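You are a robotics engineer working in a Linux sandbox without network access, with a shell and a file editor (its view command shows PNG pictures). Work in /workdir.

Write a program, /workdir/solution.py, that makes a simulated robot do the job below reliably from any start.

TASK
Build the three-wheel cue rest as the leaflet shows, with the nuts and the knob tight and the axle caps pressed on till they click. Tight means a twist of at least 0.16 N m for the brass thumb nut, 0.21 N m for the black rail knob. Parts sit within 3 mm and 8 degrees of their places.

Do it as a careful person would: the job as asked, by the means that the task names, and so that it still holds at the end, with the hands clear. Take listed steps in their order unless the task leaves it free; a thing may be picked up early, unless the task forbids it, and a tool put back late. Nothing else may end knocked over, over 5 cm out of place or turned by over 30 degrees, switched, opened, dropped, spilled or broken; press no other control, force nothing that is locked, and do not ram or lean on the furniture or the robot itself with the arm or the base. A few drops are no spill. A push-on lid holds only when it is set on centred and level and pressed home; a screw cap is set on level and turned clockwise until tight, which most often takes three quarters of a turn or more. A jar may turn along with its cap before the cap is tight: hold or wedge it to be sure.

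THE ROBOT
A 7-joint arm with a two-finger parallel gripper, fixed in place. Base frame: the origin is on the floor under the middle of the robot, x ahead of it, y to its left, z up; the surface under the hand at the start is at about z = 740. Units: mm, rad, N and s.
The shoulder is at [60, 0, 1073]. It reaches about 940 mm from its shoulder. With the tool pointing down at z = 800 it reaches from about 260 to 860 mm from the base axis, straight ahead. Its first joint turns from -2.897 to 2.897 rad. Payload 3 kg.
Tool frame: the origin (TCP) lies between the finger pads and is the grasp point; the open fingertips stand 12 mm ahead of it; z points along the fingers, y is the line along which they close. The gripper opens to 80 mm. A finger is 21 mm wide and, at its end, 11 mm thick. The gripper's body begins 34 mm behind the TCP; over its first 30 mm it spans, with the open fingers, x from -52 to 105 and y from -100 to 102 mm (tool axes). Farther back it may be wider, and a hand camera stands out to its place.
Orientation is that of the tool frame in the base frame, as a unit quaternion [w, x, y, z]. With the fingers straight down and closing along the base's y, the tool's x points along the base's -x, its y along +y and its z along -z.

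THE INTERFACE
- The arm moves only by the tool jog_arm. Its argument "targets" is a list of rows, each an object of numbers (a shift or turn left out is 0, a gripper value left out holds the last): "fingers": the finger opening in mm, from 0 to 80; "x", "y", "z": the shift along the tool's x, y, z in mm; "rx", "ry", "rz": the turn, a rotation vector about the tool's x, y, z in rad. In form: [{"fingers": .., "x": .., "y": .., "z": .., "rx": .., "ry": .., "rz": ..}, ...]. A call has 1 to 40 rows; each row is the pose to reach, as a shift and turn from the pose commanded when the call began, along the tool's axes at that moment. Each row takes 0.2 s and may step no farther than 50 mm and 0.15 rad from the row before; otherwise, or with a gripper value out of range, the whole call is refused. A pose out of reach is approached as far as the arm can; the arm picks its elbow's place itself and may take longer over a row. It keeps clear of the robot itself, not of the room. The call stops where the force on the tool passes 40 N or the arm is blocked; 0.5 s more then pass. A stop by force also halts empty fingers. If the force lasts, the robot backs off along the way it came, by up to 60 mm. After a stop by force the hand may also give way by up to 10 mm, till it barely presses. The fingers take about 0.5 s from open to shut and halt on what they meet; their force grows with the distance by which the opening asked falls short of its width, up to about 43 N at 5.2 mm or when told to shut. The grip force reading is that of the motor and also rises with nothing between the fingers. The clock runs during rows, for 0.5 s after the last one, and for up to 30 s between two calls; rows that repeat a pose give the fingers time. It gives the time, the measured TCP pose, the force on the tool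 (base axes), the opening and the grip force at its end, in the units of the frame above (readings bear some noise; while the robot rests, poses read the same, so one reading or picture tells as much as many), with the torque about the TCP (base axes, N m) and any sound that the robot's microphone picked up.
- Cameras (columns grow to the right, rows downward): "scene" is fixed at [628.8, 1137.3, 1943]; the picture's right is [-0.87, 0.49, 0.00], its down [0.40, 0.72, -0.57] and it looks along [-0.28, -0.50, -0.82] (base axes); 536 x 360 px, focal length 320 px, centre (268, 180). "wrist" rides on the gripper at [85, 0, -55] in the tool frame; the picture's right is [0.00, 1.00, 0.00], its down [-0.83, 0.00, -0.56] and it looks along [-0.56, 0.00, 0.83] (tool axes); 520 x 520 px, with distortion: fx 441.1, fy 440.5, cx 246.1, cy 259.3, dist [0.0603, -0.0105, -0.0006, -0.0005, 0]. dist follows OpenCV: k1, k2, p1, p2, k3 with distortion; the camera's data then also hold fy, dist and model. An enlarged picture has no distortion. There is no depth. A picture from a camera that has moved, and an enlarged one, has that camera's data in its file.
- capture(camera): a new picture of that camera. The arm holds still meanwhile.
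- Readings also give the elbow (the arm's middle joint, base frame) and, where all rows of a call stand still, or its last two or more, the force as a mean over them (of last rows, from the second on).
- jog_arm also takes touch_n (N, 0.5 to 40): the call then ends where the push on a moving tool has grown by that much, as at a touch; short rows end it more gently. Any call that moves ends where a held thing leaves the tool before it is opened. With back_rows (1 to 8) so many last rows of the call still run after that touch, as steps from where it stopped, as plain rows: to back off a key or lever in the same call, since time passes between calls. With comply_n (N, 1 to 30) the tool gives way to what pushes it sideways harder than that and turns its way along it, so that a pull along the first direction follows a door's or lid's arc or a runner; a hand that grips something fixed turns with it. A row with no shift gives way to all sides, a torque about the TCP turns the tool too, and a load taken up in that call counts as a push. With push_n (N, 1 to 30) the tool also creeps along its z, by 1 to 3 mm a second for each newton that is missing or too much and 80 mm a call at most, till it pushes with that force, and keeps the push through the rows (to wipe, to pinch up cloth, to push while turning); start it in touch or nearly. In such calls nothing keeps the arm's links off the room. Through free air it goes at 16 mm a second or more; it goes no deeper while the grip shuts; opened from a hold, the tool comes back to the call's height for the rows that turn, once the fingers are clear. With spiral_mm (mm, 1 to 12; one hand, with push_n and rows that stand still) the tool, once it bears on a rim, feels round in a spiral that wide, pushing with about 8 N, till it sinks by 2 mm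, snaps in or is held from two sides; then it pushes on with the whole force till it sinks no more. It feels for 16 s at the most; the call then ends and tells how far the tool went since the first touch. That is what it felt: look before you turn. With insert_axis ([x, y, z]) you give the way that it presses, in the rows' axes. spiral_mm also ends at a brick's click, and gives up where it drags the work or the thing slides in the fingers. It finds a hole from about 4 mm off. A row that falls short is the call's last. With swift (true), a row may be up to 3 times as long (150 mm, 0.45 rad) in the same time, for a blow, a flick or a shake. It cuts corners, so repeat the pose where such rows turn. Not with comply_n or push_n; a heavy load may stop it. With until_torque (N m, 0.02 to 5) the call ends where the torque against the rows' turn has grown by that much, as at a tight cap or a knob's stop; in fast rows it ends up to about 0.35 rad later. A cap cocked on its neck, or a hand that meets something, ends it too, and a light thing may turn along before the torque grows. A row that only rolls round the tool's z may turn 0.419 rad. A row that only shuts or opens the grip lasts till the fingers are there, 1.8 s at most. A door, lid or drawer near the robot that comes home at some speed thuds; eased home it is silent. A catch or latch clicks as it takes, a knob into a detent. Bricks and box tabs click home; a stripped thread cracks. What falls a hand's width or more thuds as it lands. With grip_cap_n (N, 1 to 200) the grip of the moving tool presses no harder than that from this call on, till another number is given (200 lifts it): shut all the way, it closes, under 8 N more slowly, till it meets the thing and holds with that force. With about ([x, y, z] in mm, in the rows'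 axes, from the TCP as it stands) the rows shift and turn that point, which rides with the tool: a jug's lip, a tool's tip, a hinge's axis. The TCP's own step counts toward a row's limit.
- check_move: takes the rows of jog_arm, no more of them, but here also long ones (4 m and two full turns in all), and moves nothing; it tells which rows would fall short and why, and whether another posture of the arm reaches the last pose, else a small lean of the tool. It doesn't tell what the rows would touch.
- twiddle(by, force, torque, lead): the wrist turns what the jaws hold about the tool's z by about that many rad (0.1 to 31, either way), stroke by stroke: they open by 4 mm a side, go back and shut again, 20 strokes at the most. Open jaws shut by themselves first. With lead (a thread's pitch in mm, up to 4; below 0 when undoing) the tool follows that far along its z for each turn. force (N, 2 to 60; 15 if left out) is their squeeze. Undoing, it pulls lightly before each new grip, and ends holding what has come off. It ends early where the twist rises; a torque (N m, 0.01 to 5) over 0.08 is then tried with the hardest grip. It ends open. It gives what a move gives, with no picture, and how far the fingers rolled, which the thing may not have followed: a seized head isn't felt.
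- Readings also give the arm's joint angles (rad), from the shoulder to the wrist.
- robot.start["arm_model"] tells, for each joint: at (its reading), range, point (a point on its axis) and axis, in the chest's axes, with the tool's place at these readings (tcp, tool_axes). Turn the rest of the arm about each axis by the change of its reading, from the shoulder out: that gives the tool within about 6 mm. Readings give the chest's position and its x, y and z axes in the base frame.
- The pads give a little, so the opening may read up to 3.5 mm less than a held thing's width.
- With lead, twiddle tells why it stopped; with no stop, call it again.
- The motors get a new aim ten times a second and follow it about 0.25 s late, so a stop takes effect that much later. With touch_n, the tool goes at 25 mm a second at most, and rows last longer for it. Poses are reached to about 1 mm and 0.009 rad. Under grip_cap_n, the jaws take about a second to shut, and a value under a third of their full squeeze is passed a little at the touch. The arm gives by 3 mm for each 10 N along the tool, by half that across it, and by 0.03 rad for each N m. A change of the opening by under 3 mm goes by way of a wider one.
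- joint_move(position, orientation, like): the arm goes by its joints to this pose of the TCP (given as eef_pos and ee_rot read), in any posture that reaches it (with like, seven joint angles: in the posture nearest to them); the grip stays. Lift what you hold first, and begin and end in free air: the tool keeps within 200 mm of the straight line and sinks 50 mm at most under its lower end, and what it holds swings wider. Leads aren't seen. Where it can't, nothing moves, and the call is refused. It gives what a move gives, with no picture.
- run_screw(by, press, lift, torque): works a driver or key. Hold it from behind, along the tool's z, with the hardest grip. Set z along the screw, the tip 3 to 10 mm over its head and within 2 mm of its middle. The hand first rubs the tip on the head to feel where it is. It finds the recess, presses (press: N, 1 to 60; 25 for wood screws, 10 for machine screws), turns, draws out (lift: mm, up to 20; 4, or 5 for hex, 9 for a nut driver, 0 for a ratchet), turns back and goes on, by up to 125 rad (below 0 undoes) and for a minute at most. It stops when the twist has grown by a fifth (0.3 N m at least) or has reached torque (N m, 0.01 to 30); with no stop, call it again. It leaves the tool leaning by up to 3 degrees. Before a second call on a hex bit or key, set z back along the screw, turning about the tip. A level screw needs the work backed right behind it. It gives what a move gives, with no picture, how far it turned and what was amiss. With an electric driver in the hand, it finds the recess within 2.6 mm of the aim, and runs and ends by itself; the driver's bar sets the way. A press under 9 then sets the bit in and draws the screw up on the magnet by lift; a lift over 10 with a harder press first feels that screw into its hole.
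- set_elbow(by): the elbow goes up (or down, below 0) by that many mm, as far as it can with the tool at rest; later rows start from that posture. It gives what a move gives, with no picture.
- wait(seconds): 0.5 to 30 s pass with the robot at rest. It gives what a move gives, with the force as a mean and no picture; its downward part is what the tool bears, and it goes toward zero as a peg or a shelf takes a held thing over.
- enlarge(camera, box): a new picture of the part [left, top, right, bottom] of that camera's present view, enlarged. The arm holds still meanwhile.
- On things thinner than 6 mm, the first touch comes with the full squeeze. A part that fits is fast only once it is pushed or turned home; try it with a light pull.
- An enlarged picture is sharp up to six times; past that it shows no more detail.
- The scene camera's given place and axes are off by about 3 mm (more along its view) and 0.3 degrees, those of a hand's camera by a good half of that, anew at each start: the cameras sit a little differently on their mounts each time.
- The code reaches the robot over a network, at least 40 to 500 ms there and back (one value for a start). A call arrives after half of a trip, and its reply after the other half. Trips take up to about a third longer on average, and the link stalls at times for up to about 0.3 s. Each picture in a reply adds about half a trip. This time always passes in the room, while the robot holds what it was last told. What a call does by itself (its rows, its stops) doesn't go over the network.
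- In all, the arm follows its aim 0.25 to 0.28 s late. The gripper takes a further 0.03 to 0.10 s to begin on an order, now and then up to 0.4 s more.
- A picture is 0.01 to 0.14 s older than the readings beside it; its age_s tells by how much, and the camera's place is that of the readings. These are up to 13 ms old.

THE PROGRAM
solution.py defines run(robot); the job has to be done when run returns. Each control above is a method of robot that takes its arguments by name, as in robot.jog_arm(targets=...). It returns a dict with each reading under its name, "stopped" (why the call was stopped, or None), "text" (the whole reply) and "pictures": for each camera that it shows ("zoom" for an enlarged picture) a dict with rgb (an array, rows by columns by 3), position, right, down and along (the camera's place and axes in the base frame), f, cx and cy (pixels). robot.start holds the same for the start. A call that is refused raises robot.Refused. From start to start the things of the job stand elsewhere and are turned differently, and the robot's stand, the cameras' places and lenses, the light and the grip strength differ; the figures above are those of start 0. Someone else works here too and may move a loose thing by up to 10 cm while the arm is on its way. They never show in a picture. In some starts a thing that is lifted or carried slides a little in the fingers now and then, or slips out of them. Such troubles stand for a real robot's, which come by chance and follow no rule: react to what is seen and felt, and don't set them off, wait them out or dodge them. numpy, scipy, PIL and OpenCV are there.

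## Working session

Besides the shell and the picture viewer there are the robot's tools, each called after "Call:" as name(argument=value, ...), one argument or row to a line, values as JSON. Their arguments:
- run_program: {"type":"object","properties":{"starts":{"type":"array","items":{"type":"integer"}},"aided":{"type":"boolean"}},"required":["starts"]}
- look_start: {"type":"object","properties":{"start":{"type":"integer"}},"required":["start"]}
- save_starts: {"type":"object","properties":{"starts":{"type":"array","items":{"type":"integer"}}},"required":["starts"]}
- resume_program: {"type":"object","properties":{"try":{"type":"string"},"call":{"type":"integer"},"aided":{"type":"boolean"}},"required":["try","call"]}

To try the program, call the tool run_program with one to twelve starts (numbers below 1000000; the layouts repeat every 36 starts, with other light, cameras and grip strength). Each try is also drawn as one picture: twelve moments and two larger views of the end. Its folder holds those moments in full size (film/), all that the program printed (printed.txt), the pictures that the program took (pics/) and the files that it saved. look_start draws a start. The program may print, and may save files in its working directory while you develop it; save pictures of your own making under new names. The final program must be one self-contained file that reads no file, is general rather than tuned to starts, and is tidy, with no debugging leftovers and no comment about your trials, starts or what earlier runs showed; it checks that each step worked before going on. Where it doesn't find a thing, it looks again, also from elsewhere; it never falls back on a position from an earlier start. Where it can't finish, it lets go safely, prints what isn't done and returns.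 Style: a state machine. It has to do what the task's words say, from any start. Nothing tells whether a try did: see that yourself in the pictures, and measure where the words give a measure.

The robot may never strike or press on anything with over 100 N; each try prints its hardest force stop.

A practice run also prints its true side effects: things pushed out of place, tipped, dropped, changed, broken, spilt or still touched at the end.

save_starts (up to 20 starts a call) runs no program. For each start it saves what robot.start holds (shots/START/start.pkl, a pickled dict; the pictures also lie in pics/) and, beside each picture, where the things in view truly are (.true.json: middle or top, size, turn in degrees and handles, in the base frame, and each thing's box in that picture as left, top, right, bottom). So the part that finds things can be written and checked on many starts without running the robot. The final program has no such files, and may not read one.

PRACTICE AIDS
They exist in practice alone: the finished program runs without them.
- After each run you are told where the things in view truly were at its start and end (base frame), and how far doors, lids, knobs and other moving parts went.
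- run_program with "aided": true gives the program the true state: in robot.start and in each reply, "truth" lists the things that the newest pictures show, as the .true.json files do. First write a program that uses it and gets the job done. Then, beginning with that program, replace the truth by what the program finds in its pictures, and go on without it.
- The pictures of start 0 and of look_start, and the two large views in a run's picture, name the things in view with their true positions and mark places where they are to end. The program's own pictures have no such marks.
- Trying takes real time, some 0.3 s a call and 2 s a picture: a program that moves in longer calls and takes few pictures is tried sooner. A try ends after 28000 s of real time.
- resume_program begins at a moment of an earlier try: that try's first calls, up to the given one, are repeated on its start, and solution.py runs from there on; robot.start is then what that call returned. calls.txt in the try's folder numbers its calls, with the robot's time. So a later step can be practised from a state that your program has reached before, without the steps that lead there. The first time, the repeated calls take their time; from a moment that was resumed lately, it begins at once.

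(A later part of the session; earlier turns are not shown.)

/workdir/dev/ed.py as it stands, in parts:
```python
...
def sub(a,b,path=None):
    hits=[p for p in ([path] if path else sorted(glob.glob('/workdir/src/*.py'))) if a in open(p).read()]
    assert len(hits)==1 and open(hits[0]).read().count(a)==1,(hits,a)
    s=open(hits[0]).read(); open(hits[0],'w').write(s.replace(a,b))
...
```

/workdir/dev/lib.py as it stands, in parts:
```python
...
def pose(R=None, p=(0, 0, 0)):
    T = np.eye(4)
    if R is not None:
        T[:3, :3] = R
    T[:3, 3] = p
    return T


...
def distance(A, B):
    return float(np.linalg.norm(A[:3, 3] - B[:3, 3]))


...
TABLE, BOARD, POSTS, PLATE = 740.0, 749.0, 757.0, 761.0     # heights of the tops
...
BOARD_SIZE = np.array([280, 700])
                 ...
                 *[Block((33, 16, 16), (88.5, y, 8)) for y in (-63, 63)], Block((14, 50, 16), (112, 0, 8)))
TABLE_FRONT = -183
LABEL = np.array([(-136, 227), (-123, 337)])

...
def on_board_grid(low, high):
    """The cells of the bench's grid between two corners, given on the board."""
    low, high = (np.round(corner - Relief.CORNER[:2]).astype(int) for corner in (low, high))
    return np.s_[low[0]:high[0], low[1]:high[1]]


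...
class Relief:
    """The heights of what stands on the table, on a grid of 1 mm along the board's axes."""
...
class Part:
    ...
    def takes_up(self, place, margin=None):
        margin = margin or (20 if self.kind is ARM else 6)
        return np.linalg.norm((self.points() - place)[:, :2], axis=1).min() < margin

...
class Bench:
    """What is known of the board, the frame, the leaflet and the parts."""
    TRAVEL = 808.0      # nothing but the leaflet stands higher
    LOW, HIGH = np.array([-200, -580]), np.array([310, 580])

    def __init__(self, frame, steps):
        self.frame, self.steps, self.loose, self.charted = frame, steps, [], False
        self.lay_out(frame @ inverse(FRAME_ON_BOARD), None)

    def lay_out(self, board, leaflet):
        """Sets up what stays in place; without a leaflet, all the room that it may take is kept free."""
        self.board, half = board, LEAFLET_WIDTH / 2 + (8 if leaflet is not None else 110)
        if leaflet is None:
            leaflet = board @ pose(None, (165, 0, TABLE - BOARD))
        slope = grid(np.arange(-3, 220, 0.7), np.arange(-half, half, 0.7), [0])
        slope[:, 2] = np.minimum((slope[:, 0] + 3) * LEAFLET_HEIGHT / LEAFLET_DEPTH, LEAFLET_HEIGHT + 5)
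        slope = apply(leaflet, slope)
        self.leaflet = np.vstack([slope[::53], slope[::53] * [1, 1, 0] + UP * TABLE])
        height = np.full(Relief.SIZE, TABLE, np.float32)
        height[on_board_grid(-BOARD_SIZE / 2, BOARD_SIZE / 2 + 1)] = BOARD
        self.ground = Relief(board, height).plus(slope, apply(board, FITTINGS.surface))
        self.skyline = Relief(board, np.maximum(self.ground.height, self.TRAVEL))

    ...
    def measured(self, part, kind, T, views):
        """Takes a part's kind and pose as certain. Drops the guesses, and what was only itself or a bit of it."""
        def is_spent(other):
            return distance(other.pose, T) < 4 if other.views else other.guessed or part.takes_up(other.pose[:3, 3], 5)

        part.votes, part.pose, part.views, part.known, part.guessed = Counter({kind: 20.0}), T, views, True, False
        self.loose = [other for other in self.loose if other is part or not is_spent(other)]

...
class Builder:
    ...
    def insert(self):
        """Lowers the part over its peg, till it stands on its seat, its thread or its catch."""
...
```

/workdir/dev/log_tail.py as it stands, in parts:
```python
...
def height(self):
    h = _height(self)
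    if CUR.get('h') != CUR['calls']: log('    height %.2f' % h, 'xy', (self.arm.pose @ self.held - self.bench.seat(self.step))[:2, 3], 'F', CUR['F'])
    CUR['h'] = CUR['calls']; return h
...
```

```bash
cd /workdir && cat src/70_plans.py src/55_eyes.py; cat dev/rec.py; cat dev/build.py
```

```text
# ---------------------------------------------------------------- planning

Grasp = namedtuple("Grasp", "tool approach opening width held")
PITCHES = (0, 0.15, -0.15, 0.3, -0.3, 0.45, -0.45, -0.55, 0.6, 0.75)
LEANS = [(0.5 * abs(pitch) + abs(roll), turn(X * roll) @ tool_axes(0, pitch))
         for roll in (0, 0.15, -0.15, 0.3, -0.3, 0.5, -0.5) for pitch in PITCHES]
LEEWAYS = ((0, 12, 3, 1.3), (0.7, 8, 2, 1.3), (1.6, 6, 1, 1.3), (5, 8, 2, -0.4))    # cost, play, margin, clearance
RELEASE = 8.0       # how much wider than a part the fingers open to let it go
REGRASP = 7.0       # the cost of setting a part down to take it anew


def cheapest(options, work_out):
    """Yields plans, the cheapest first. An option is its least cost and the arguments for work_out,
    which gives the further cost and the plan, or None."""
    heap = [(cost, i, False, item) for i, (cost, *item) in enumerate(options)]
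    heapq.heapify(heap)
    while heap:
        cost, i, ready, item = heapq.heappop(heap)
        if ready:
            yield item
        elif result := work_out(*item):
            heapq.heappush(heap, (cost + result[0], i, True, result[1]))


def headroom(relief, T, load):
    """How far the hand, with these further points in its own frame, is above the relief."""
    return relief.room(np.vstack([body_at(T), apply(T, load)]), 8)


def hand_fits(relief, T):
    return within_reach(T) and relief.room(body_at(T), 6) > 3


def routes(skyline, start, goal, load):
    """Ways from start to goal: up, across and down; higher or nearer to the robot where need be."""
    def raised(T, more, pull):
        T = shifted(T, UP * (max(0.0, 5 - headroom(skyline, T, load)) + more))
        return T, shifted(T, unit((SHOULDER - T[:3, 3]) * [1, 1, 0]) * pull)

    for more, pull in sorted(product((0, 15, 50, 120, 220), (0, 70, 150)), key=sum):
        way = [*raised(start, more, pull), *raised(goal, more, pull)[::-1]]
        if all(headroom(skyline, T, load) > 0 and within_reach(T) for T in through(way[0], way[1:], 20.0)):
            yield way + [goal]


def stations(relief, skyline, eyes, target, away, yaw, pitch, unlike):
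    """Tool poses that show the target about as asked, and from another side than these views do."""
    fingers = finger_points(80, 80)

    def work_out(away, yaw, pitch):
        T = eyes.station(target, away, yaw + bearing(target - SHOULDER), pitch)
        if not within_reach(T) or headroom(skyline, T, fingers) < 5:
            return None
        eye = (T @ eyes.mount.true)[:3, 3]
        sight = target + unit(eye - target) * np.arange(25, away, 3.0)[:, None]
        apart = min([np.linalg.norm(unit(eye - target) - unit(v.camera[:3, 3] - target)) for v in unlike] + [1])
        return 3 * (relief.room(sight, 2) < 0) + 4 * ramp(apart, 0.55, 0) + strain(T), T

    return cheapest([(abs(swing) + 2 * abs(nod) + 4 * (far - 1), away * far, yaw + swing, pitch + nod)
                     for swing in np.arange(-7, 8) * 0.4 for nod in np.arange(-4, 3) * 0.15
                     for far in (1, 1.3)], work_out)


def closing_lines(T, hold, edge):
    """Directions for the fingers to close along, each with its cost; one of them runs along the board's edge."""
    axis = T[:3, :3] @ hold.axis
    if hold.normal is None:
        level_line = unit(np.cross(axis, UP if abs(axis[2]) < 0.99 else edge))
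        return [(0.0, turn(axis * twist) @ level_line) for twist in np.arange(24) * np.pi / 12]
    return [(3 * abs(askew) + 20 * askew ** 2, side * turn(axis * askew) @ T[:3, :3] @ hold.normal)
            for askew in np.arange(-3, 4) * 0.12 for side in (1, -1)]


def lean_in_hand(held):
    return slant(-held[:3, 2])


class Planner:
    """Finds the tool poses to take a part, to seat it and to set it down."""

    def __init__(self, bench, step, part):
        self.bench, self.step, self.kind, self.part = bench, step, step.kind, part
        self.relief, self.mountable = bench.relief(but=part), {}

    def grasps(self):
        """Ways to take the part, the best first, and one for each lean and yaw of the tool."""
        options = [option for hold in self.kind.holds
                   for cost, line in closing_lines(self.part.pose, hold, self.bench.board[:3, 0])
                   if abs(line[2]) < 0.42 for option in self.grasp_options(hold, cost, line)]
        given = []
        for grasp in cheapest(options, self.grasp):
            if all(np.abs(grasp.tool[:3, :3] - R).max() > 0.1 for R in given):
                given.append(grasp.tool[:3, :3])
                yield grasp

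    def grasp_options(self, hold, cost, line):
        T, down = self.kind.upright(self.part.pose), unit(line * line[2] - UP)
        upright = np.c_[np.cross(line, down), line, down]
        axis = upright.T @ T[:3, 2]
        square = np.arctan2(-axis[0], -axis[2])
        for pitch in [*PITCHES, *(p for p in square + np.array([0, 0.08, -0.08]) if min(PITCHES) < p < max(PITCHES))]:
            G = pose(upright @ turn(Y * pitch), apply(T, hold.middle))
            G = nudged(G, [0, 0, hold.depth - FINGER_TIP, 0, 0, 0])
            if not within_reach(G) or not hand_fits(self.relief, shifted(G, UP * 7)):
                continue
            held = self.kind.upright(inverse(G) @ T, -UP)
            lean, direct = lean_in_hand(held), self.is_square(held, hold.width)
            least = cost + hold.cost + 3 * abs(line[2]) + strain(G) + abs(pitch)
            least += 3 * lean if direct else REGRASP + 6 * (hold.normal is None) * max(0.0, lean - max(PITCHES)) ** 0.5
            least += 2 * sum(np.abs(G[:3, :3] - R).max() < 0.4 for R in self.part.tried)
            for x, (extra, *leeway) in product((0, 3.5, -3.5, 6.5, -6.5), LEEWAYS):
                yield least + 0.15 * abs(x) + extra, hold, shifted(G, -x * G[:3, 0]), down, direct, *leeway

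    def grasp(self, hold, G, down, direct, play, margin, clearance):
        opening = hold.width + play
        spread, sweep = finger_points(opening, opening), finger_points(hold.width - 1, opening)
        room = min(self.relief.room(apply(G, spread), margin), self.relief.room(apply(G, sweep), 0))
        short = max(0.0, clearance - room) / -down[2]
        G = shifted(G, -down * short)
        held = inverse(G) @ self.kind.upright(self.part.pose)
        x, _, z = apply(held, hold.patch).T
        share = np.sum((np.abs(x) < FINGER_HALF - 1) & (z < FINGER_TIP - 0.4)) / hold.full
        if share < 0.3 or not hand_fits(self.relief, G):
            return None
        x, y, z = apply(held, self.kind.shape.surface).T
        if np.abs(y[(np.abs(x) < FINGER_HALF + 1) & (z < FINGER_TIP + 1)]).max() > hold.width / 2 + 1.3:
            return None
        above = [shifted(G, -down * way) for way in (8, 16, 28)]
        if any(self.relief.room(apply(A, spread), margin) < 1 or not hand_fits(self.relief, A) for A in above):
            return None
        cost = 0.3 * short + 6 * max(0.0, 0.7 - share)
        if not self.can_mount(held, hold.width):
            cost += self.rightings(held)[0][0] + REGRASP * direct
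        return cost, Grasp(G, down, opening, hold.width, held)

    def is_square(self, held, width):
        """Whether the part sits in the hand as it must to be mounted."""
        return lean_in_hand(held) < self.kind.lean and abs(held[1, 2]) < 0.13 and width == self.kind.holds[0].width

    def can_mount(self, held, width):
        held = self.kind.upright(held, -UP)
        if not self.is_square(held, width):
            return False
        key = tuple(np.r_[held[:3, 3], held[:3, 2] * 30, held[:3, 0] * self.kind.long].round())
        if key not in self.mountable:
            self.mountable[key] = any(self.seatings(held, width))
        return self.mountable[key]

    def seatings(self, held, width):
        """Poses for the part on its seat, each with the height above that at which it is let go."""
        fingers = finger_points(width - 1, width + RELEASE)

        def work_out(seat, margin):
            S = seat @ inverse(held)
            gap = max(0.0, 0.8 - self.relief.room(apply(S, fingers), margin))
            if gap <= self.kind.drop and hand_fits(self.relief, shifted(S, UP * gap)):
                return 0.2 * gap, (seat, gap)
            return None

        seats = [self.bench.seat(self.step) @ pose(turn(UP * 2 * np.pi * k / self.kind.turns))
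                 for k in range(self.kind.turns)]
        return cheapest([(0.3 * wrist_turn(seat @ inverse(held)) + cost, seat, margin)
                         for seat in seats for cost, margin in ((0, 3), (1, 2), (2, 1), (4, 0))], work_out)

    def rightings(self, held):
        """Ways to lean the tool so that the part, let go, ends upright or else on its side: (cost, axes)."""
        leans = LEANS if self.kind.long else LEANS[:len(PITCHES)]
        ups = np.array([R[2] for _, R in leans]).T
        rises = held[:3, 2] @ ups
        tilts = np.arccos(np.clip(np.abs(rises) if self.kind.two_sided else rises, -1, 1))
        tips = grid((-FINGER_HALF, FINGER_HALF), (-25, 25), [FINGER_TIP])
        falls = np.maximum((apply(held, self.kind.shape.surface[::5]) @ ups).min(0) - (tips @ ups).min(0) + 1, 0)
        costs = np.minimum(6 * tilts, 7 + 6 * np.abs(tilts - np.pi / 2)) + 0.3 * falls
        costs += 12 * self.kind.long * (held[:3, 0] @ ups) ** 2
        return sorted([(cost + more, R) for cost, (more, R) in zip(costs, leans)], key=lambda item: item[0])

    def layings(self, held, width, near):
        """Tool poses that bring the part down on a free stretch of the board."""
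        free = cv2.distanceTransform((self.relief.height == BOARD).astype(np.uint8), cv2.DIST_L2, 5)
        places = apply(self.bench.board, grid(np.arange(-110, 111, 10), np.arange(-320, 321, 10), [0]))
        clear = free[self.relief.cells(places)] - (22 if self.kind.long else self.kind.shape.radius)
        costs = (4 * ramp(clear, 45, 5) + np.linalg.norm(places - near, axis=1) / 400
                 + 5 * ramp(np.linalg.norm((places - SHOULDER)[:, :2], axis=1), 680, 800))
        points, fingers = apply(held, self.kind.shape.surface[::3]), finger_points(width, width + RELEASE)

        def work_out(place, R):
            L = pose(R, place - R @ held[:3, 3])
            low = min(apply(L, points)[:, 2].min(), apply(L, fingers)[:, 2].min() - 1)
            L = shifted(L, UP * (BOARD - low))
            if (free[self.relief.cells(apply(L, points))].min() > 8 and hand_fits(self.relief, L)
                    and self.relief.room(apply(L, fingers), 4) > 0):
                return strain(L), L
            return None

        return cheapest([(costs[i] + cost, places[i], turn(UP * (yaw + bearing(places[i] - SHOULDER))) @ R)
                         for i in np.argsort(costs)[:120:3] for cost, R in self.rightings(held)[:5]
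                         for yaw in np.arange(-3, 7) * np.pi / 6], work_out)

    def is_handy(self, shift, foot):
        """Whether the part, so shifted, would lie on level ground with room to spare for a plain grasp."""
        ground = self.relief.height[self.relief.cells(foot + shift)]
        along = (self.part.pose if self.kind.long else self.bench.board)[:3, 0]
        T = pose(turn(UP * bearing(along)), self.part.pose[:3, 3] + shift)
        fingers, outward = finger_points(0, self.kind.holds[0].width + 8), unit(T[:3, 3] - SHOULDER)
        yaws = np.arange(0, 4, 1 + self.kind.long) * np.pi / 2 + bearing(T[:3, 0])
        tools = (pose(tool_axes(yaw, pitch), [*apply(T, hold.middle)[:2], ground[0] + FINGER_TIP + 4])
                 for hold in self.kind.holds for yaw in yaws for pitch in (0, 0.15, -0.15))
        return np.ptp(ground) == 0 and any(
            within_reach(shifted(G, outward * 10)) and self.relief.room(apply(G, fingers), 5) > 0
            and self.relief.room(body_at(G), 15) > 3 for G in tools)

    def track(self):
        """Shifts that slide the part, round all that stands higher, to the nearest handy place."""
        surface, board = self.kind.shape.surface, self.bench.board
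        foot = apply(self.part.pose, (surface * (1 - 1.5 / np.abs(surface).max(0)))[::len(surface) // 150 + 1])
        shifts = grid(np.arange(-200, 201, 4), np.arange(-720, 721, 4), [0]).reshape(101, -1, 3) @ board[:3, :3].T
        heights = self.relief.height[self.relief.cells(foot + shifts[..., None, :])].max(-1)
        start, places = (50, 180), self.part.pose[:3, 3] + shifts
        x, out = apply(inverse(board), places)[..., 0], np.linalg.norm((places - SHOULDER)[..., :2], axis=-1)
        floor = min(heights[start], foot[:, 2].min() + 2 + 100 * np.linalg.norm(self.part.pose[:2, 2]))
        free = (heights <= floor) & (x >= min(x[start], TABLE_FRONT + 30)) & (out < max(out[start] + 6, 855))
        free = np.pad(free[1:-1, 1:-1], 1)
        toll = 1 + 3 / np.maximum(cv2.distanceTransform(free.astype(np.uint8), cv2.DIST_L2, 5), 1) ** 2
        heap, came_from = [(0.0, start, None)], {}
        while heap:
            cost, cell, last = heapq.heappop(heap)
            if cell in came_from:
                continue
            came_from[cell] = last
            if cost > 5 and (cell[0] + cell[1]) % 3 == 0 and self.is_handy(shifts[cell], foot):
                way = [cell]
                while came_from[way[-1]]:
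                    way.append(came_from[way[-1]])
                return np.array([shifts[cell] for cell in way[::-1]])
            for i, j in product((-1, 0, 1), repeat=2):
                if free[near := (cell[0] + i, cell[1] + j)] and near not in came_from:
                    heapq.heappush(heap, (cost + np.hypot(i, j) * toll[near], near, cell))
        return np.zeros((1, 3))

    def drags(self):
        """Ways to draw the part along its track under the shut fingertips, each as the tool's poses."""
        track, T = self.track()[:60], self.part.pose
        fingers, with_part = finger_points(0, 0), self.bench.relief()
        sideways = unit(np.cross(T[:3, 3] - SHOULDER, UP))

        def work_out(hold, lean, yaw):
            R = turn(sideways * lean) @ tool_axes(yaw + bearing(self.bench.board[:3, 0]))
            tips = grid((-FINGER_HALF, FINGER_HALF), (-11, 11), [FINGER_TIP]) @ R.T
            D = pose(R, apply(T, hold.middle) - tips[tips[:, 2] < tips[:, 2].min() + 3].mean(0))
            D = shifted(D, -UP * with_part.room(apply(D, fingers), 0))
            poses = list(takewhile(lambda P: hand_fits(self.relief, P) and self.relief.room(apply(P, fingers), 1) > 0,
                                   (shifted(D, shift) for shift in track[::2])))
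            if len(poses) < 3:
                return None
            left = 1 - 2 * len(poses) / (len(track) + 1)
            return 6 * left + 0.3 * max(0.0, D[2, 3] - T[2, 3] - 22) + strain(D) / 2, poses

        return cheapest([(abs(hold.middle[0]) / 25 + 2 * lean + 2 * (yaw % 3 > 0) / 4, hold, lean, yaw * np.pi / 6)
                         for hold in self.kind.holds for lean in (0, 0.2, 0.35, 0.5, 0.65, 0.8) for yaw in range(12)],
                        work_out)


# ---------------------------------------------------------------- the hand camera

FINGER_TIP, FINGER_HALF, FINGER_THICK = 12.0, 10.5, 14.5


def behind_fingers(view, points):
    """Which of the points the fingers hide in the view."""
    eye = view.mount.true[:3, 3]
    way = apply(inverse(view.tool), points) - eye
    way[np.abs(way) < 1e-9] = 1e-9
    result = np.zeros(len(way), bool)
    for side in (-1, 1):
        a = (np.array([-FINGER_HALF - 0.5, side * (view.opening / 2 + 0.7), -60]) - eye) / way
        b = (np.array([FINGER_HALF + 0.5, side * (view.opening / 2 + 26), FINGER_TIP + 0.5]) - eye) / way
        result |= np.minimum(a, b).max(1) < np.minimum(np.maximum(a, b).min(1), 1)
    return result


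def behind(things):
    """A test for the points that the fingers or these things, each a shape and its pose, hide in a view."""
    def hidden(view, points):
        result = behind_fingers(view, points)
        for shape, T in things:
            q = apply(inverse(T), points)
            way = unit(apply(inverse(T), view.camera[:3, 3]) - q)
            nearest = -(q * way).sum(1)
            near = ~result & (np.linalg.norm(q + way * nearest[:, None], axis=1) < shape.radius)
            steps = np.maximum(nearest[near] + np.arange(-shape.radius, shape.radius, 1.5)[:, None], 0.6)
            result[near] = shape.inside(q[near] + way[near] * steps[..., None], 0.1).any(0)
        return result
    return hidden


class Eyes:
    """Aims the hand camera and takes its pictures."""

    def __init__(self, robot, arm):
        self.robot, self.arm = robot, arm
        picture = robot.start["pictures"]["wrist"]
        self.mount = Mount(inverse(arm.pose) @ camera_pose(picture))
        self.f, self.centre = picture["f"], np.array([picture["cx"], picture["cy"]])
        self.size = np.array(np.shape(picture["rgb"])[1::-1])
        self.pairs = []

    def station(self, target, away, yaw, pitch=0.0):
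        """The tool pose that shows the target in the picture's middle, a little above the fingers."""
        R, camera = tool_axes(yaw, pitch), self.mount.true
        return pose(R, target - R @ (camera[:3, 3] + turn(Y * 0.07) @ camera[:3, 2] * away))

    def whole(self):
        return self.enlarge([0, 0, *self.size])

    def quarters(self):
        return [self.enlarge([*(corner * self.size), *((corner + 0.56) * self.size)])
                for corner in grid((0, 0.44), (0, 0.44))]

    def close_up(self, target, radius):
        q = apply(inverse(self.arm.pose @ self.mount.true), target)
        half = np.clip(radius * self.f * np.linalg.norm(q) / q[2] ** 2, 35, self.size.min() / 2)
        middle = np.clip(self.centre + self.f * q[:2] / q[2], half, self.size - half)
        return self.enlarge([*(middle - half), *(middle + half)])

    def enlarge(self, box):
        reply = self.robot.enlarge(camera="wrist", box=[int(round(v)) for v in box])
        view = View(reply["pictures"]["zoom"], self.mount, self.arm.opening)
        self.pairs.append((shifted(self.arm.pose, -self.arm.offset), view.given))
        return view

    def refine_mount(self):
        """Averages the camera's given place over the pictures so far. What the tool's readings
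        are off from the camera's in the room is added to them from now on."""
        A = np.vstack([np.c_[tool[:3, :3], np.eye(3)] for tool, _ in self.pairs] + [np.eye(3, 6, 3)])
        b = np.concatenate([camera[:3, 3] - tool[:3, 3] for tool, camera in self.pairs] + [np.zeros(3)])
        place, self.arm.offset = np.split(np.linalg.lstsq(A, b, rcond=None)[0], 2)
        turns = Rotation.from_matrix([tool[:3, :3].T @ camera[:3, :3] for tool, camera in self.pairs])
        self.mount.given = pose(turns.mean().as_matrix(), place)


import sys
sys.path.insert(0,'/workdir/dev')
from common import *
def recs(run,name='rec.pkl'):
    out=[]
    with open(f'/workdir/runs/{run}/{name}','rb') as f:
        while True:
            try: out.append(pickle.load(f))
            except EOFError: return out
BYNAME={k.name:k for k in KINDS.values()}
@cache
def pic_files(run):
    calls=[int(l.split()[0]) for l in open(f'/workdir/runs/{run}/calls.txt') if l.split()[-1]=='enlarge']
    fs=sorted(glob.glob(f'/workdir/runs/{run}/pics/*_zoom.png'),key=lambda f:int(f.split('/')[-1].split('_')[0]))
    return dict(zip(calls,fs))
def views_of(run,r):
    m=Mount(r['mount'][0]); m.error,m.scale=r['mount'][1:]; out=[]
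    for v in r['views']:
        f=pic_files(run)[v['call']]
        p=json.load(open(f.replace('.png','.json'))); p['rgb']=cv2.imread(f)[...,::-1]
        w=View(p,m,v['opening']); assert np.abs(w.given-v['given']).max()<0.2,(w.given,v['given']); w.given=v['given']; out.append(w)
    return out
def bench_of(r):
    steps=leaflet_steps()
    for s,f in zip(steps,r['fitted']): s.fitted=f
    b=Bench.__new__(Bench); b.frame,b.steps,b.loose=r['frame'],steps,[]
    return b,steps[r['step']]
def truth_of(r,kind,T):
    p=apply(T,[0,0,12.5]) if kind is ARM else T[:3,3]
    ts=[t for t in r['truth'] if t['name'].endswith(kind.name.split()[-1])]
    if not ts: return None,None
    t=min(ts,key=lambda t:np.linalg.norm(t['centre']-p)); return np.array(t['centre'])-p,t.get('tilt')
RUNS=sorted(p.split('/')[-1] for p in glob.glob('/workdir/runs/021_start*'))
import sys,glob
s=''.join(open(f).read() for f in sorted(glob.glob('/workdir/src/*.py')))
open('/workdir/dev/lib.py','w').write(s)
for t in sys.argv[1:]: s+='\n'+open(t).read()
open('/workdir/solution.py','w').write(s.rstrip()+'\n')
```

```bash
cd /workdir && cat dev/t_case.py; cat dev/ed.py; ls dev; ls runs | tail -8
```

```text
"""usage: t_case.py run:call ... ; plans for the part located at that call"""
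import sys; sys.path.insert(0,'/workdir/dev')
from rec import *
def case(run,call):
    r=[r for r in recs(run) if r['what']=='locate' and r['views'][-1]['call']==call]
    st=[s for s in recs(run,'state.pkl') if s['call']<=call][-1]
    steps=leaflet_steps()
    for s,f in zip(steps,r[0]['fitted']): s.fitted=f
    step=steps[r[0]['step']]; r=[x for x in r if x['kind']==step.kind.name][0]
    b=Bench(r['frame'],steps); b.lay_out(st['board'],st['leaflet'])
    b.loose=[Part(BYNAME[k],T) for k,T in st['loose'] if distance(T,r['near'])>25]
    p=Part(step.kind,r['out']); b.loose.append(p); b.measured(p,step.kind,r['out'],[1])
    return b,step,p
if __name__=='__main__':
  for a in sys.argv[1:]:
    run,call=a.split(':'); b,step,p=case(run,int(call)); t=time.time()
    print(a,step.kind.name,'at',apply(inverse(b.frame),p.pose[:3,3]).round(),'x',p.pose[2,0].round(2),'y',p.pose[2,1].round(2),'z',p.pose[2,2].round(2))
    for g in islice(Planner(b,step,p).grasps(),2):
        print('  grasp w',g.width,g.opening,'lean %.2f'%slant(-g.tool[:3,2]),'held',g.held[:3,3],'%.0fs'%(time.time()-t))
        b.loose.remove(p)
        for L in islice(Planner(b,step,None).layings(g.held,g.width,g.tool[:3,3]),1): print('    lay ups',(L@g.held)[2,:3],'lean %.2f'%slant(-L[:3,2]))
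        b.loose.append(p)
    for d in islice(Planner(b,step,p).drags(),1): print('  drag',len(d),(d[-1]-d[0])[:3,3])
import glob
def sub(a,b,path=None):
    hits=[p for p in ([path] if path else sorted(glob.glob('/workdir/src/*.py'))) if a in open(p).read()]
    assert len(hits)==1 and open(hits[0]).read().count(a)==1,(hits,a)
    s=open(hits[0]).read(); open(hits[0],'w').write(s.replace(a,b))
def cut(a,z,b):
    """replace from a up to (not including) z"""
    hits=[p for p in sorted(glob.glob('/workdir/src/*.py')) if a in open(p).read()]
    assert len(hits)==1 and open(hits[0]).read().count(a)==1,(hits,a)
    s=open(hits[0]).read(); i=s.index(a); j=s.index(z,i+1) if z else len(s); open(hits[0],'w').write(s[:i]+b+s[j:])
build.py
common.py
e_bar.py
e_data.py
e_drop.py
e_drop2.py
e_geom.py
e_hand.py
e_phys.py
e_screw.py
e_screw2.py
e_screw3.py
e_touch.py
e_twist.py
ed.py
lg
lib.py
log_tail.py
lq
rec.py
t_bend.py
t_cal.py
t_case.py
t_col.py
t_drag.py
t_frame.py
t_hand.py
t_loc.py
t_mos.py
t_peg.py
t_plan.py
t_plan2.py
t_search.py
t_shade.py
t_shade2.py
t_spot.py
t_spot2.py
t_wall.py
t_wall2.py
undef.py
025_start80
025_start82
025_start83
025_start84
025_start85
025_start86
025_start88
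025_start89
```

```bash
cd /workdir && export OMP_NUM_THREADS=1 OPENBLAS_NUM_THREADS=1 && cp -r src tmp/src_before_last && python3 - <<'E'
import sys; sys.path.insert(0,'dev')
from ed import *
sub('''TABLE_FRONT = -183
''','''TABLE_FRONT, TABLE_RIGHT = -183, -660
''')
sub('''        height[on_board_grid(-BOARD_SIZE / 2, BOARD_SIZE / 2 + 1)] = BOARD
''','''        height[on_board_grid(-BOARD_SIZE / 2, BOARD_SIZE / 2 + 1)] = BOARD
        height[:, :int(TABLE_RIGHT - Relief.CORNER[1])] = self.WALL
''')
sub('''    TRAVEL = 808.0      # nothing but the leaflet stands higher
''','''    TRAVEL = 808.0      # nothing on the table but the leaflet stands higher
    WALL = 2000.0       # what lies beyond the table's right end is kept clear of
''')
sub('''            return distance(other.pose, T) < 4 if other.views else other.guessed or part.takes_up(other.pose[:3, 3], 5)
''','''            if other.guessed:
                return other.kind is kind
            return distance(other.pose, T) < 4 if other.views else part.takes_up(other.pose[:3, 3], 5)
''')
sub('''Drops the guesses, and what was only itself or a bit of it."""''','''Drops the guesses at it, and other sightings of it."""''')
E
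python3 dev/build.py && cat dev/log_tail.py | head -120
```

```text
# ---- development logging
import time, pickle, traceback, sys
np.set_printoptions(precision=2, suppress=True, linewidth=200)
LOG = open('log.txt', 'w'); T0 = time.time(); CUR = {'clock': 0, 'truth': {}, 'n': 0, 'calls': 0}
def log(*a): print(f"{time.time()-T0:5.0f} {CUR['clock']:5.0f} #{CUR['calls']}", *a, file=LOG, flush=True)
_print = print
def print(*a, **k):
    if 'file' not in k: log('PRINT', *a)
    _print(*a, **k)
STD = ('stops so far', 'clock', 'eef_pos', 'ee_rot', 'joint', 'elbow', 'chest', 'wrist_force', 'moment', 'grip', 'mean', 'truth')
class Spy:
    def __init__(s, r): s.r = r; s.start = r.start; s.Refused = r.Refused
    def note(s, o, k):
        CUR['clock'] = o['clock']; CUR['F'] = np.array(o['wrist_force']); CUR['q'] = np.array(o['joint angles']); CUR['elbow'] = np.array(o['elbow'])
        x = [l[:110].split(';')[0] for l in o['text'].split('\n') if l and not l.startswith(STD)]
        if x: log('      ', {a: b for a, b in k.items() if a != 'targets'}, x, o['wrist_force'], o['grip_width'])
        return o
    def jog_arm(s, **k): CUR['calls'] += 1; return s.note(s.r.jog_arm(**k), k)
    def wait(s, **k): CUR['calls'] += 1; return s.note(s.r.wait(**k), k)
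    def set_elbow(s, **k): CUR['calls'] += 1; q = CUR['q']; o = s.note(s.r.set_elbow(**k), {}); log('    set_elbow', q, CUR['q']); return o
    def joint_move(s, **k):
        CUR['calls'] += 1
        try: o = s.note(s.r.joint_move(**k), {})
        except s.r.Refused as e: log('    joint_move refused', e); raise
        log('    joint_move', CUR['q']); return o
    def check_move(s, **k):
        CUR['calls'] += 1; o = s.r.check_move(**k)
        if 'would fall short' in o:
            CUR['cm'] = CUR.get('cm', 0) + 1
            if CUR['cm'] < 30 or CUR['cm'] % 20 == 0: log('       check_move', o['would fall short'][:120])
        return o
    def enlarge(s, **k):
        CUR['calls'] += 1; o = s.r.enlarge(**k); CUR['truth'] = o.get('truth') or []; return o
def true_near(kind, p):
    ts = [t for t in CUR['truth'] if t['name'].endswith(kind.name.split()[-1])]
    if not ts: return 'no truth'
    t = min(ts, key=lambda t: np.linalg.norm(t['centre'] - p))
    return f"truth d {np.array(t['centre']) - p} tilt {t.get('tilt')}"
def box_mid(kind, T):
    if kind is ARM: return apply(T, [0, 0, 12.5])
    return T[:3, 3]
def overlay(name, shape, T, views, hidden):
    ims = []
    for v in views[-3:]:
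        im = np.clip(v.rgb[..., ::-1] * 1.35, 0, 255).astype(np.uint8).copy()
        o = Outline(v, shape, T, hidden); off, tr, sp = o.match(.15)
        for (u, w), t in zip(o.pixels, tr): cv2.circle(im, (int(u*16+.5), int(w*16+.5)), 20, (0, 255, 0) if t > .3 else (0, 0, 255), -1, cv2.LINE_AA, 4)
        ims.append(cv2.resize(im, (520, 520)))
    cv2.imwrite(f"d{CUR['calls']:04d}_{name.replace(' ', '')}.jpg", np.hstack(ims), [1, 80])
REC = []
def vmeta(v): return dict(call=v.call, given=v.given, focal=v.focal, centre=v.centre, opening=v.opening)
_enlarge = Eyes.enlarge
def enlarge(self, box):
    v = _enlarge(self, box); v.call = CUR['calls']; v.truth = CUR['truth']; return v
Eyes.enlarge = enlarge
def record(what, kind, views, **k):
    b = CUR['b']; m = b.eyes.mount
    with open('rec.pkl', 'ab') as f:
        pickle.dump(dict(what=what, kind=kind.name if kind else None, views=[vmeta(v) for v in views], mount=(m.given, m.error, m.scale),
                         frame=b.bench.frame, board=b.bench.board, fitted=[s.fitted for s in b.steps], step=b.steps.index(b.step),
                         tool=b.arm.pose, held=b.held, truth=CUR['truth'], **k), f)
_locate = locate
def locate(kind, views, near, hidden):
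    T = _locate(kind, views, near, hidden); ag = agreement(kind.shape, T, views, hidden)
    log('    locate', kind.name, T[:3, 3], 'tilt %.0f' % np.degrees(slant(T[:3, 2])), 'ag', ag, 'spot', (near - T)[:2, 3], true_near(kind, box_mid(kind, T)) if ag.mean() > .2 else '')
    record('locate', kind, views, near=near, out=T)
    if kind is CUR['b'].step.kind: overlay('loc_' + kind.name, kind.shape, T, views, hidden)
    return T
_in_hand = in_hand
def in_hand(kind, view, held, hidden):
    H = _in_hand(kind, view, held, hidden); T = view.tool @ H
    log('    in_hand', H[:3, 3], 'moved', (H - held)[:3, 3], 'axis', H[:2, 2], 'ag', agreement(kind.shape, T, [view], hidden), 'w', view.opening, true_near(kind, box_mid(kind, T)))
    record('in_hand', kind, [view], near=held, out=H); overlay('hand_' + kind.name, kind.shape, T, [view], hidden)
    return H
_on_peg = on_peg
def on_peg(kind, views, seat, hidden):
    T = _on_peg(kind, views, seat, hidden)
    log('    on_peg', difference(seat, T), 'ag', agreement(kind.shape, T, views, hidden), true_near(kind, box_mid(kind, T)))
    record('on_peg', kind, views, near=seat, out=T); overlay('peg_' + kind.name, kind.shape, T, views, hidden)
    return T
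_las = Builder.look_at_seat
def look_at_seat(self):
    F = self.bench.frame; S = self.bench.seat(self.step); v = _las(self)
    log('    frame', difference(F, self.bench.frame)[[0, 1, 5]] * [1, 1, 100], 'seat', (self.bench.seat(self.step) - S)[:2, 3], 'ag', agreement(FRAME, self.bench.frame, [v], self.hidden(frame=False)),
        *(('base', difference(self.step.base.seat, self.step.base.fitted)[[0, 1, 5]] * [1, 1, 100]) if self.step.base else ()))
    record('seat', self.step.kind, [v], near=F)
    return v
Builder.look_at_seat = look_at_seat
_height = Builder.height
def height(self):
    h = _height(self)
    if CUR.get('h') != CUR['calls']: log('    height %.2f' % h, 'xy', (self.arm.pose @ self.held - self.bench.seat(self.step))[:2, 3], 'F', CUR['F'])
    CUR['h'] = CUR['calls']; return h
Builder.height = height
_grasps = Planner.grasps
def grasps(self):
    for g in _grasps(self):
        log('    grasp w', g.width, g.opening, 'yaw %.2f lean %.2f' % (posture(g.tool)[0], slant(-g.tool[:3, 2])), 'held', g.held[:3, 3], g.held[:2, 2], 'r %.0f' % np.hypot(*(g.tool[:2, 3] - SHOULDER[:2])))
        yield g
Planner.grasps = grasps
_drags = Planner.drags
def drags(self):
    for d in _drags(self):
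        log('    drag', len(d), 'yaw %.2f lean %.2f' % (posture(d[0])[0], slant(-d[0][:3, 2])), 'on part', apply(inverse(self.part.pose), d[0][:3, 3]), 'by', (d[-1] - d[0])[:2, 3])
        yield d
Planner.drags = drags
_likeness = likeness
def likeness(kind, T, views, hidden):
    x = _likeness(kind, T, views, hidden)
    if LOOKS[kind].dark is not None: log('    likeness', kind.name, '%.2f' % x, 'shade', np.array([shade(v, kind.shape, T) for v in views]))
    return x
_guess = guess
def guess(kind, view, middle, span):
    T = _guess(kind, view, middle, span); a = agreement(kind.shape, T, [view], reach=0.3)[0]
    if a > 0.2: log('    guess %.2f' % a, apply(inverse(CUR['b'].bench.frame), T[:3, 3]).round(), 'tilt %.0f' % np.degrees(slant(T[:3, 2])), true_near(kind, box_mid(kind, T)))
    record('guess', kind, [view], near=middle, span=span, out=T)
    return T
def traced(name):
    f = getattr(Builder, name)
    def g(self):
```

```bash
cd /workdir && export OMP_NUM_THREADS=1 OPENBLAS_NUM_THREADS=1 && grep -n "guess 0.[56]" -A14 runs/025_start89/log.txt | grep -v "grasp w" | cut -c1-190 | tail -60
```

```text
556: 4907  1890 #888     guess 0.67 [177.  -7.   7.] tilt 63 truth d [ -68.03 -130.55    3.48] tilt 180
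557- 4907  1890 #888 CHOOSE 5 washer hitches 8 q [ 1.11  0.61 -0.04  1.17  0.02  1.8  -0.02] elbow z 1285.4
558- 4907  1890 #888 INSPECT 5 washer hitches 8
559- 4925  1916 #896     locate washer [463.08 664.28 749.63] tilt 61 ag [0.62 0.2 ] spot [  0.95 -13.73] truth d [ -67.08 -144.28   22.37] tilt 180
560- 4931  1916 #896     locate spacer [473.15 662.99 745.03] tilt 59 ag [0.45 0.33] spot [ -9.12 -12.44] truth d [   8.85 -385.99    7.97] tilt 0
561- 4937  1916 #896     locate axle cap [454.89 658.93 793.02] tilt 88 ag [0.5 0. ] spot [ 9.13 -8.38] truth d [ -31.89 -269.93  -39.02] tilt 0
562- 4937  1916 #896     likeness spacer 0.36 shade [-0.02 -0.04]
563- 4937  1916 #896     likeness axle cap -0.18 shade [-0.03 -0.03]
564- 4965  1927 #900     locate thumb nut [453.46 653.18 785.69] tilt 123 ag [0.2  0.44 0.07] spot [10.57 -2.63] truth d [ 146.54 -248.18  -29.69] tilt 0
565- 4973  1927 #900     locate wheel [465.3  661.31 774.84] tilt 72 ag [0.07 0.47 0.  ] spot [ -1.27 -10.76] 
566- 4978  1927 #900     locate washer [452.97 655.25 772.8 ] tilt 59 ag [0.27 0.33 0.08] spot [11.06 -4.7 ] truth d [ -56.97 -135.25   -0.8 ] tilt 180
567- 4985  1927 #900     locate axle cap [455.4  659.34 791.95] tilt 89 ag [0.5  0.   0.06] spot [ 8.63 -8.79] 
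568- 4990  1927 #900     locate spacer [473.66 660.93 746.92] tilt 60 ag [0.39 0.29 0.04] spot [ -9.63 -10.38] truth d [-49.66  -1.93   6.08] tilt 0
569- 5008  1927 #900     locate rail knob [469.85 639.88 751.77] tilt 61 ag [0.35 0.4  0.15] spot [-5.82 10.66] no truth
570- 5009  1927 #900     likeness axle cap -0.21 shade [-0.03 -0.04 -0.19]
--
701: 6108  2340 #1073     guess 0.57 [33. 36.  8.] tilt 87 truth d [-18.37  28.79   2.76] tilt 0
702- 6110  2340 #1074     guess 0.26 [43. 52.  7.] tilt 86 truth d [-14.59  10.33   3.55] tilt 0
703: 6116  2340 #1076     guess 0.62 [ 37. -53.   8.] tilt 5 truth d [-1.32  0.52  2.52] tilt 180
704: 6118  2340 #1077     guess 0.58 [94.  0.  8.] tilt 99 truth d [ -4.   -76.67   2.78] tilt 180
705: 6122  2340 #1078     guess 0.58 [94. 10.  8.] tilt 81 truth d [-80.08   4.38   2.87] tilt 0
706- 6126  2340 #1080     guess 0.28 [ 53. -64.   8.] tilt 87 truth d [-20.72  -2.7    3.15] tilt 180
707: 6129  2340 #1081     guess 0.51 [110. -70.   8.] tilt 84 truth d [-65.09 -38.15   3.21] tilt 180
708: 6131  2340 #1082     guess 0.60 [179.  -7.   7.] tilt 66 truth d [ -69.15 -131.72    3.82] tilt 180
709- 6131  2340 #1082 CHOOSE 5 washer hitches 10 q [ 0.69  0.33  0.64  1.74 -0.62  1.38 -0.97] elbow z 1352.7
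710- 6131  2340 #1082 INSPECT 5 washer hitches 10
711- 6150  2368 #1090     locate washer [396.82 518.27 767.71] tilt 27 ag [0.25 0.31] spot [0.5  1.21] truth d [-0.82  1.73  4.29] tilt 180
712- 6155  2368 #1090     locate spacer [390.33 512.77 765.36] tilt 58 ag [0.39 0.29] spot [6.99 6.7 ] truth d [  91.67 -235.77  -12.36] tilt 0
713- 6162  2368 #1090     locate axle cap [391.8  514.24 765.96] tilt 35 ag [0.5  0.42] spot [5.51 5.23] truth d [  31.2  -125.24  -11.96] tilt 0
714- 6162  2368 #1090     likeness spacer 0.01 shade [-0.45 -0.38]
715- 6162  2368 #1090     likeness axle cap 0.14 shade [-0.32 -0.27]
716- 6213  2384 #1094     locate thumb nut [392.78 513.46 758.36] tilt 51 ag [0.3  0.29 0.31] spot [4.54 6.02] truth d [-163.78  -73.46  -10.36] tilt 0
717- 6248  2384 #1094     locate wheel [393.55 512.17 756.98] tilt 61 ag [0.03 0.01 0.  ] spot [3.77 7.31] 
718- 6256  2384 #1094     locate washer [396.21 519.57 769.69] tilt 17 ag [0.2  0.26 0.27] spot [ 1.11 -0.09] truth d [-0.21  0.43  2.31] tilt 180
719- 6272  2384 #1094     locate axle cap [396.89 513.46 765.45] tilt 29 ag [0.39 0.43 0.17] spot [0.42 6.01] truth d [  26.11 -124.46  -11.45] tilt 0
720- 6291  2384 #1094     locate spacer [393.28 513.64 764.65] tilt 38 ag [0.27 0.35 0.18] spot [4.04 5.83] truth d [  88.72 -236.64  -11.65] tilt 0
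721- 6327  2384 #1094     locate rail knob [391.08 508.18 754.63] tilt 70 ag [0.32 0.4  0.24] spot [ 6.24 11.3 ] no truth
722- 6327  2384 #1094     likeness axle cap -0.05 shade [-0.34 -0.42  0.15]
--
880: 7157  2870 #1296     guess 0.62 [ 38. -53.   9.] tilt 10 truth d [-1.43  0.32  2.45] tilt 180
881- 7159  2870 #1297     guess 0.43 [91. -7.  8.] tilt 71 truth d [ -7.26 -69.87   3.01] tilt 180
882- 7161  2870 #1298     guess 0.46 [93.  6.  8.] tilt 74 truth d [  0.64 -80.1    3.13] tilt 180
883- 7163  2870 #1299     guess 0.23 [  -4. -100.    8.] tilt 77 truth d [-5.61 62.93  3.24] tilt 180
884- 7165  2870 #1300     guess 0.23 [ 34. -63.   8.] tilt 87 truth d [-6.54 10.13  2.99] tilt 180
885- 7167  2870 #1301     guess 0.46 [ 93. -10.   8.] tilt 74 truth d [-10.22 -69.29   3.19] tilt 180
886: 7169  2870 #1302     guess 0.69 [177.   9.   7.] tilt 63 truth d [-139.37  -53.78    3.59] tilt 0
887- 7169  2870 #1302 CHOOSE 5 washer hitches 12 q [ 0.71  0.69  0.59  1.16 -0.29  1.84  0.17] elbow z 1275.2
888- 7169  2870 #1302 INSPECT 5 washer hitches 12
889- 7186  2896 #1310     locate washer [457.48 672.97 745.75] tilt 61 ag [0.62 0.16] spot [ -5.11 -11.19] truth d [-144.48  -64.97   26.25] tilt 0
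890- 7188  2896 #1310     locate spacer [462.2  674.96 743.48] tilt 61 ag [0.45 0.22] spot [ -9.83 -13.17] truth d [-38.2  -15.96   9.52] tilt 0
891- 7189  2896 #1310     locate axle cap [458.81 660.77 769.46] tilt 57 ag [0.06 0.47] spot [-6.44  1.01] truth d [ -35.81 -271.77  -15.46] tilt 0
892- 7189  2896 #1310     likeness spacer 0.27 shade [-0.03 -0.03]
893- 7189  2896 #1310     likeness axle cap -0.14 shade [-0.01 -0.03]
894- 7206  2906 #1314     locate thumb nut [442.25 674.21 792.76] tilt 14 ag [0.2  0.25 0.19] spot [ 10.11 -12.43] truth d [ 157.75 -269.21  -36.76] tilt 0
895- 7209  2906 #1314     locate wheel [441.37 660.36 783.89] tilt 59 ag [0.2  0.26 0.1 ] spot [10.99  1.42] 
896- 7211  2906 #1314     locate washer [441.52 665.13 774.58] tilt 61 ag [0.52 0.32 0.05] spot [10.85 -3.35] truth d [-128.52  -57.13   -2.58] tilt 0
897- 7214  2906 #1314     locate axle cap [441.31 665.82 790.73] tilt 54 ag [0.1  0.44 0.16] spot [11.06 -4.04] truth d [ -18.31 -276.82  -36.73] tilt 0
898- 7217  2906 #1314     locate spacer [440.87 664.48 780.97] tilt 60 ag [0.27 0.43 0.11] spot [11.5 -2.7] truth d [-16.87  -5.48 -27.97] tilt 0
899- 7224  2906 #1314     locate rail knob [458.09 651.3  751.96] tilt 62 ag [0.28 0.39 0.16] spot [-5.72 10.48] no truth
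900- 7224  2906 #1314     likeness axle cap -0.14 shade [-0.   -0.03 -0.14]
```

View /workdir/runs/025_start89/d1090_loc_washer.jpg

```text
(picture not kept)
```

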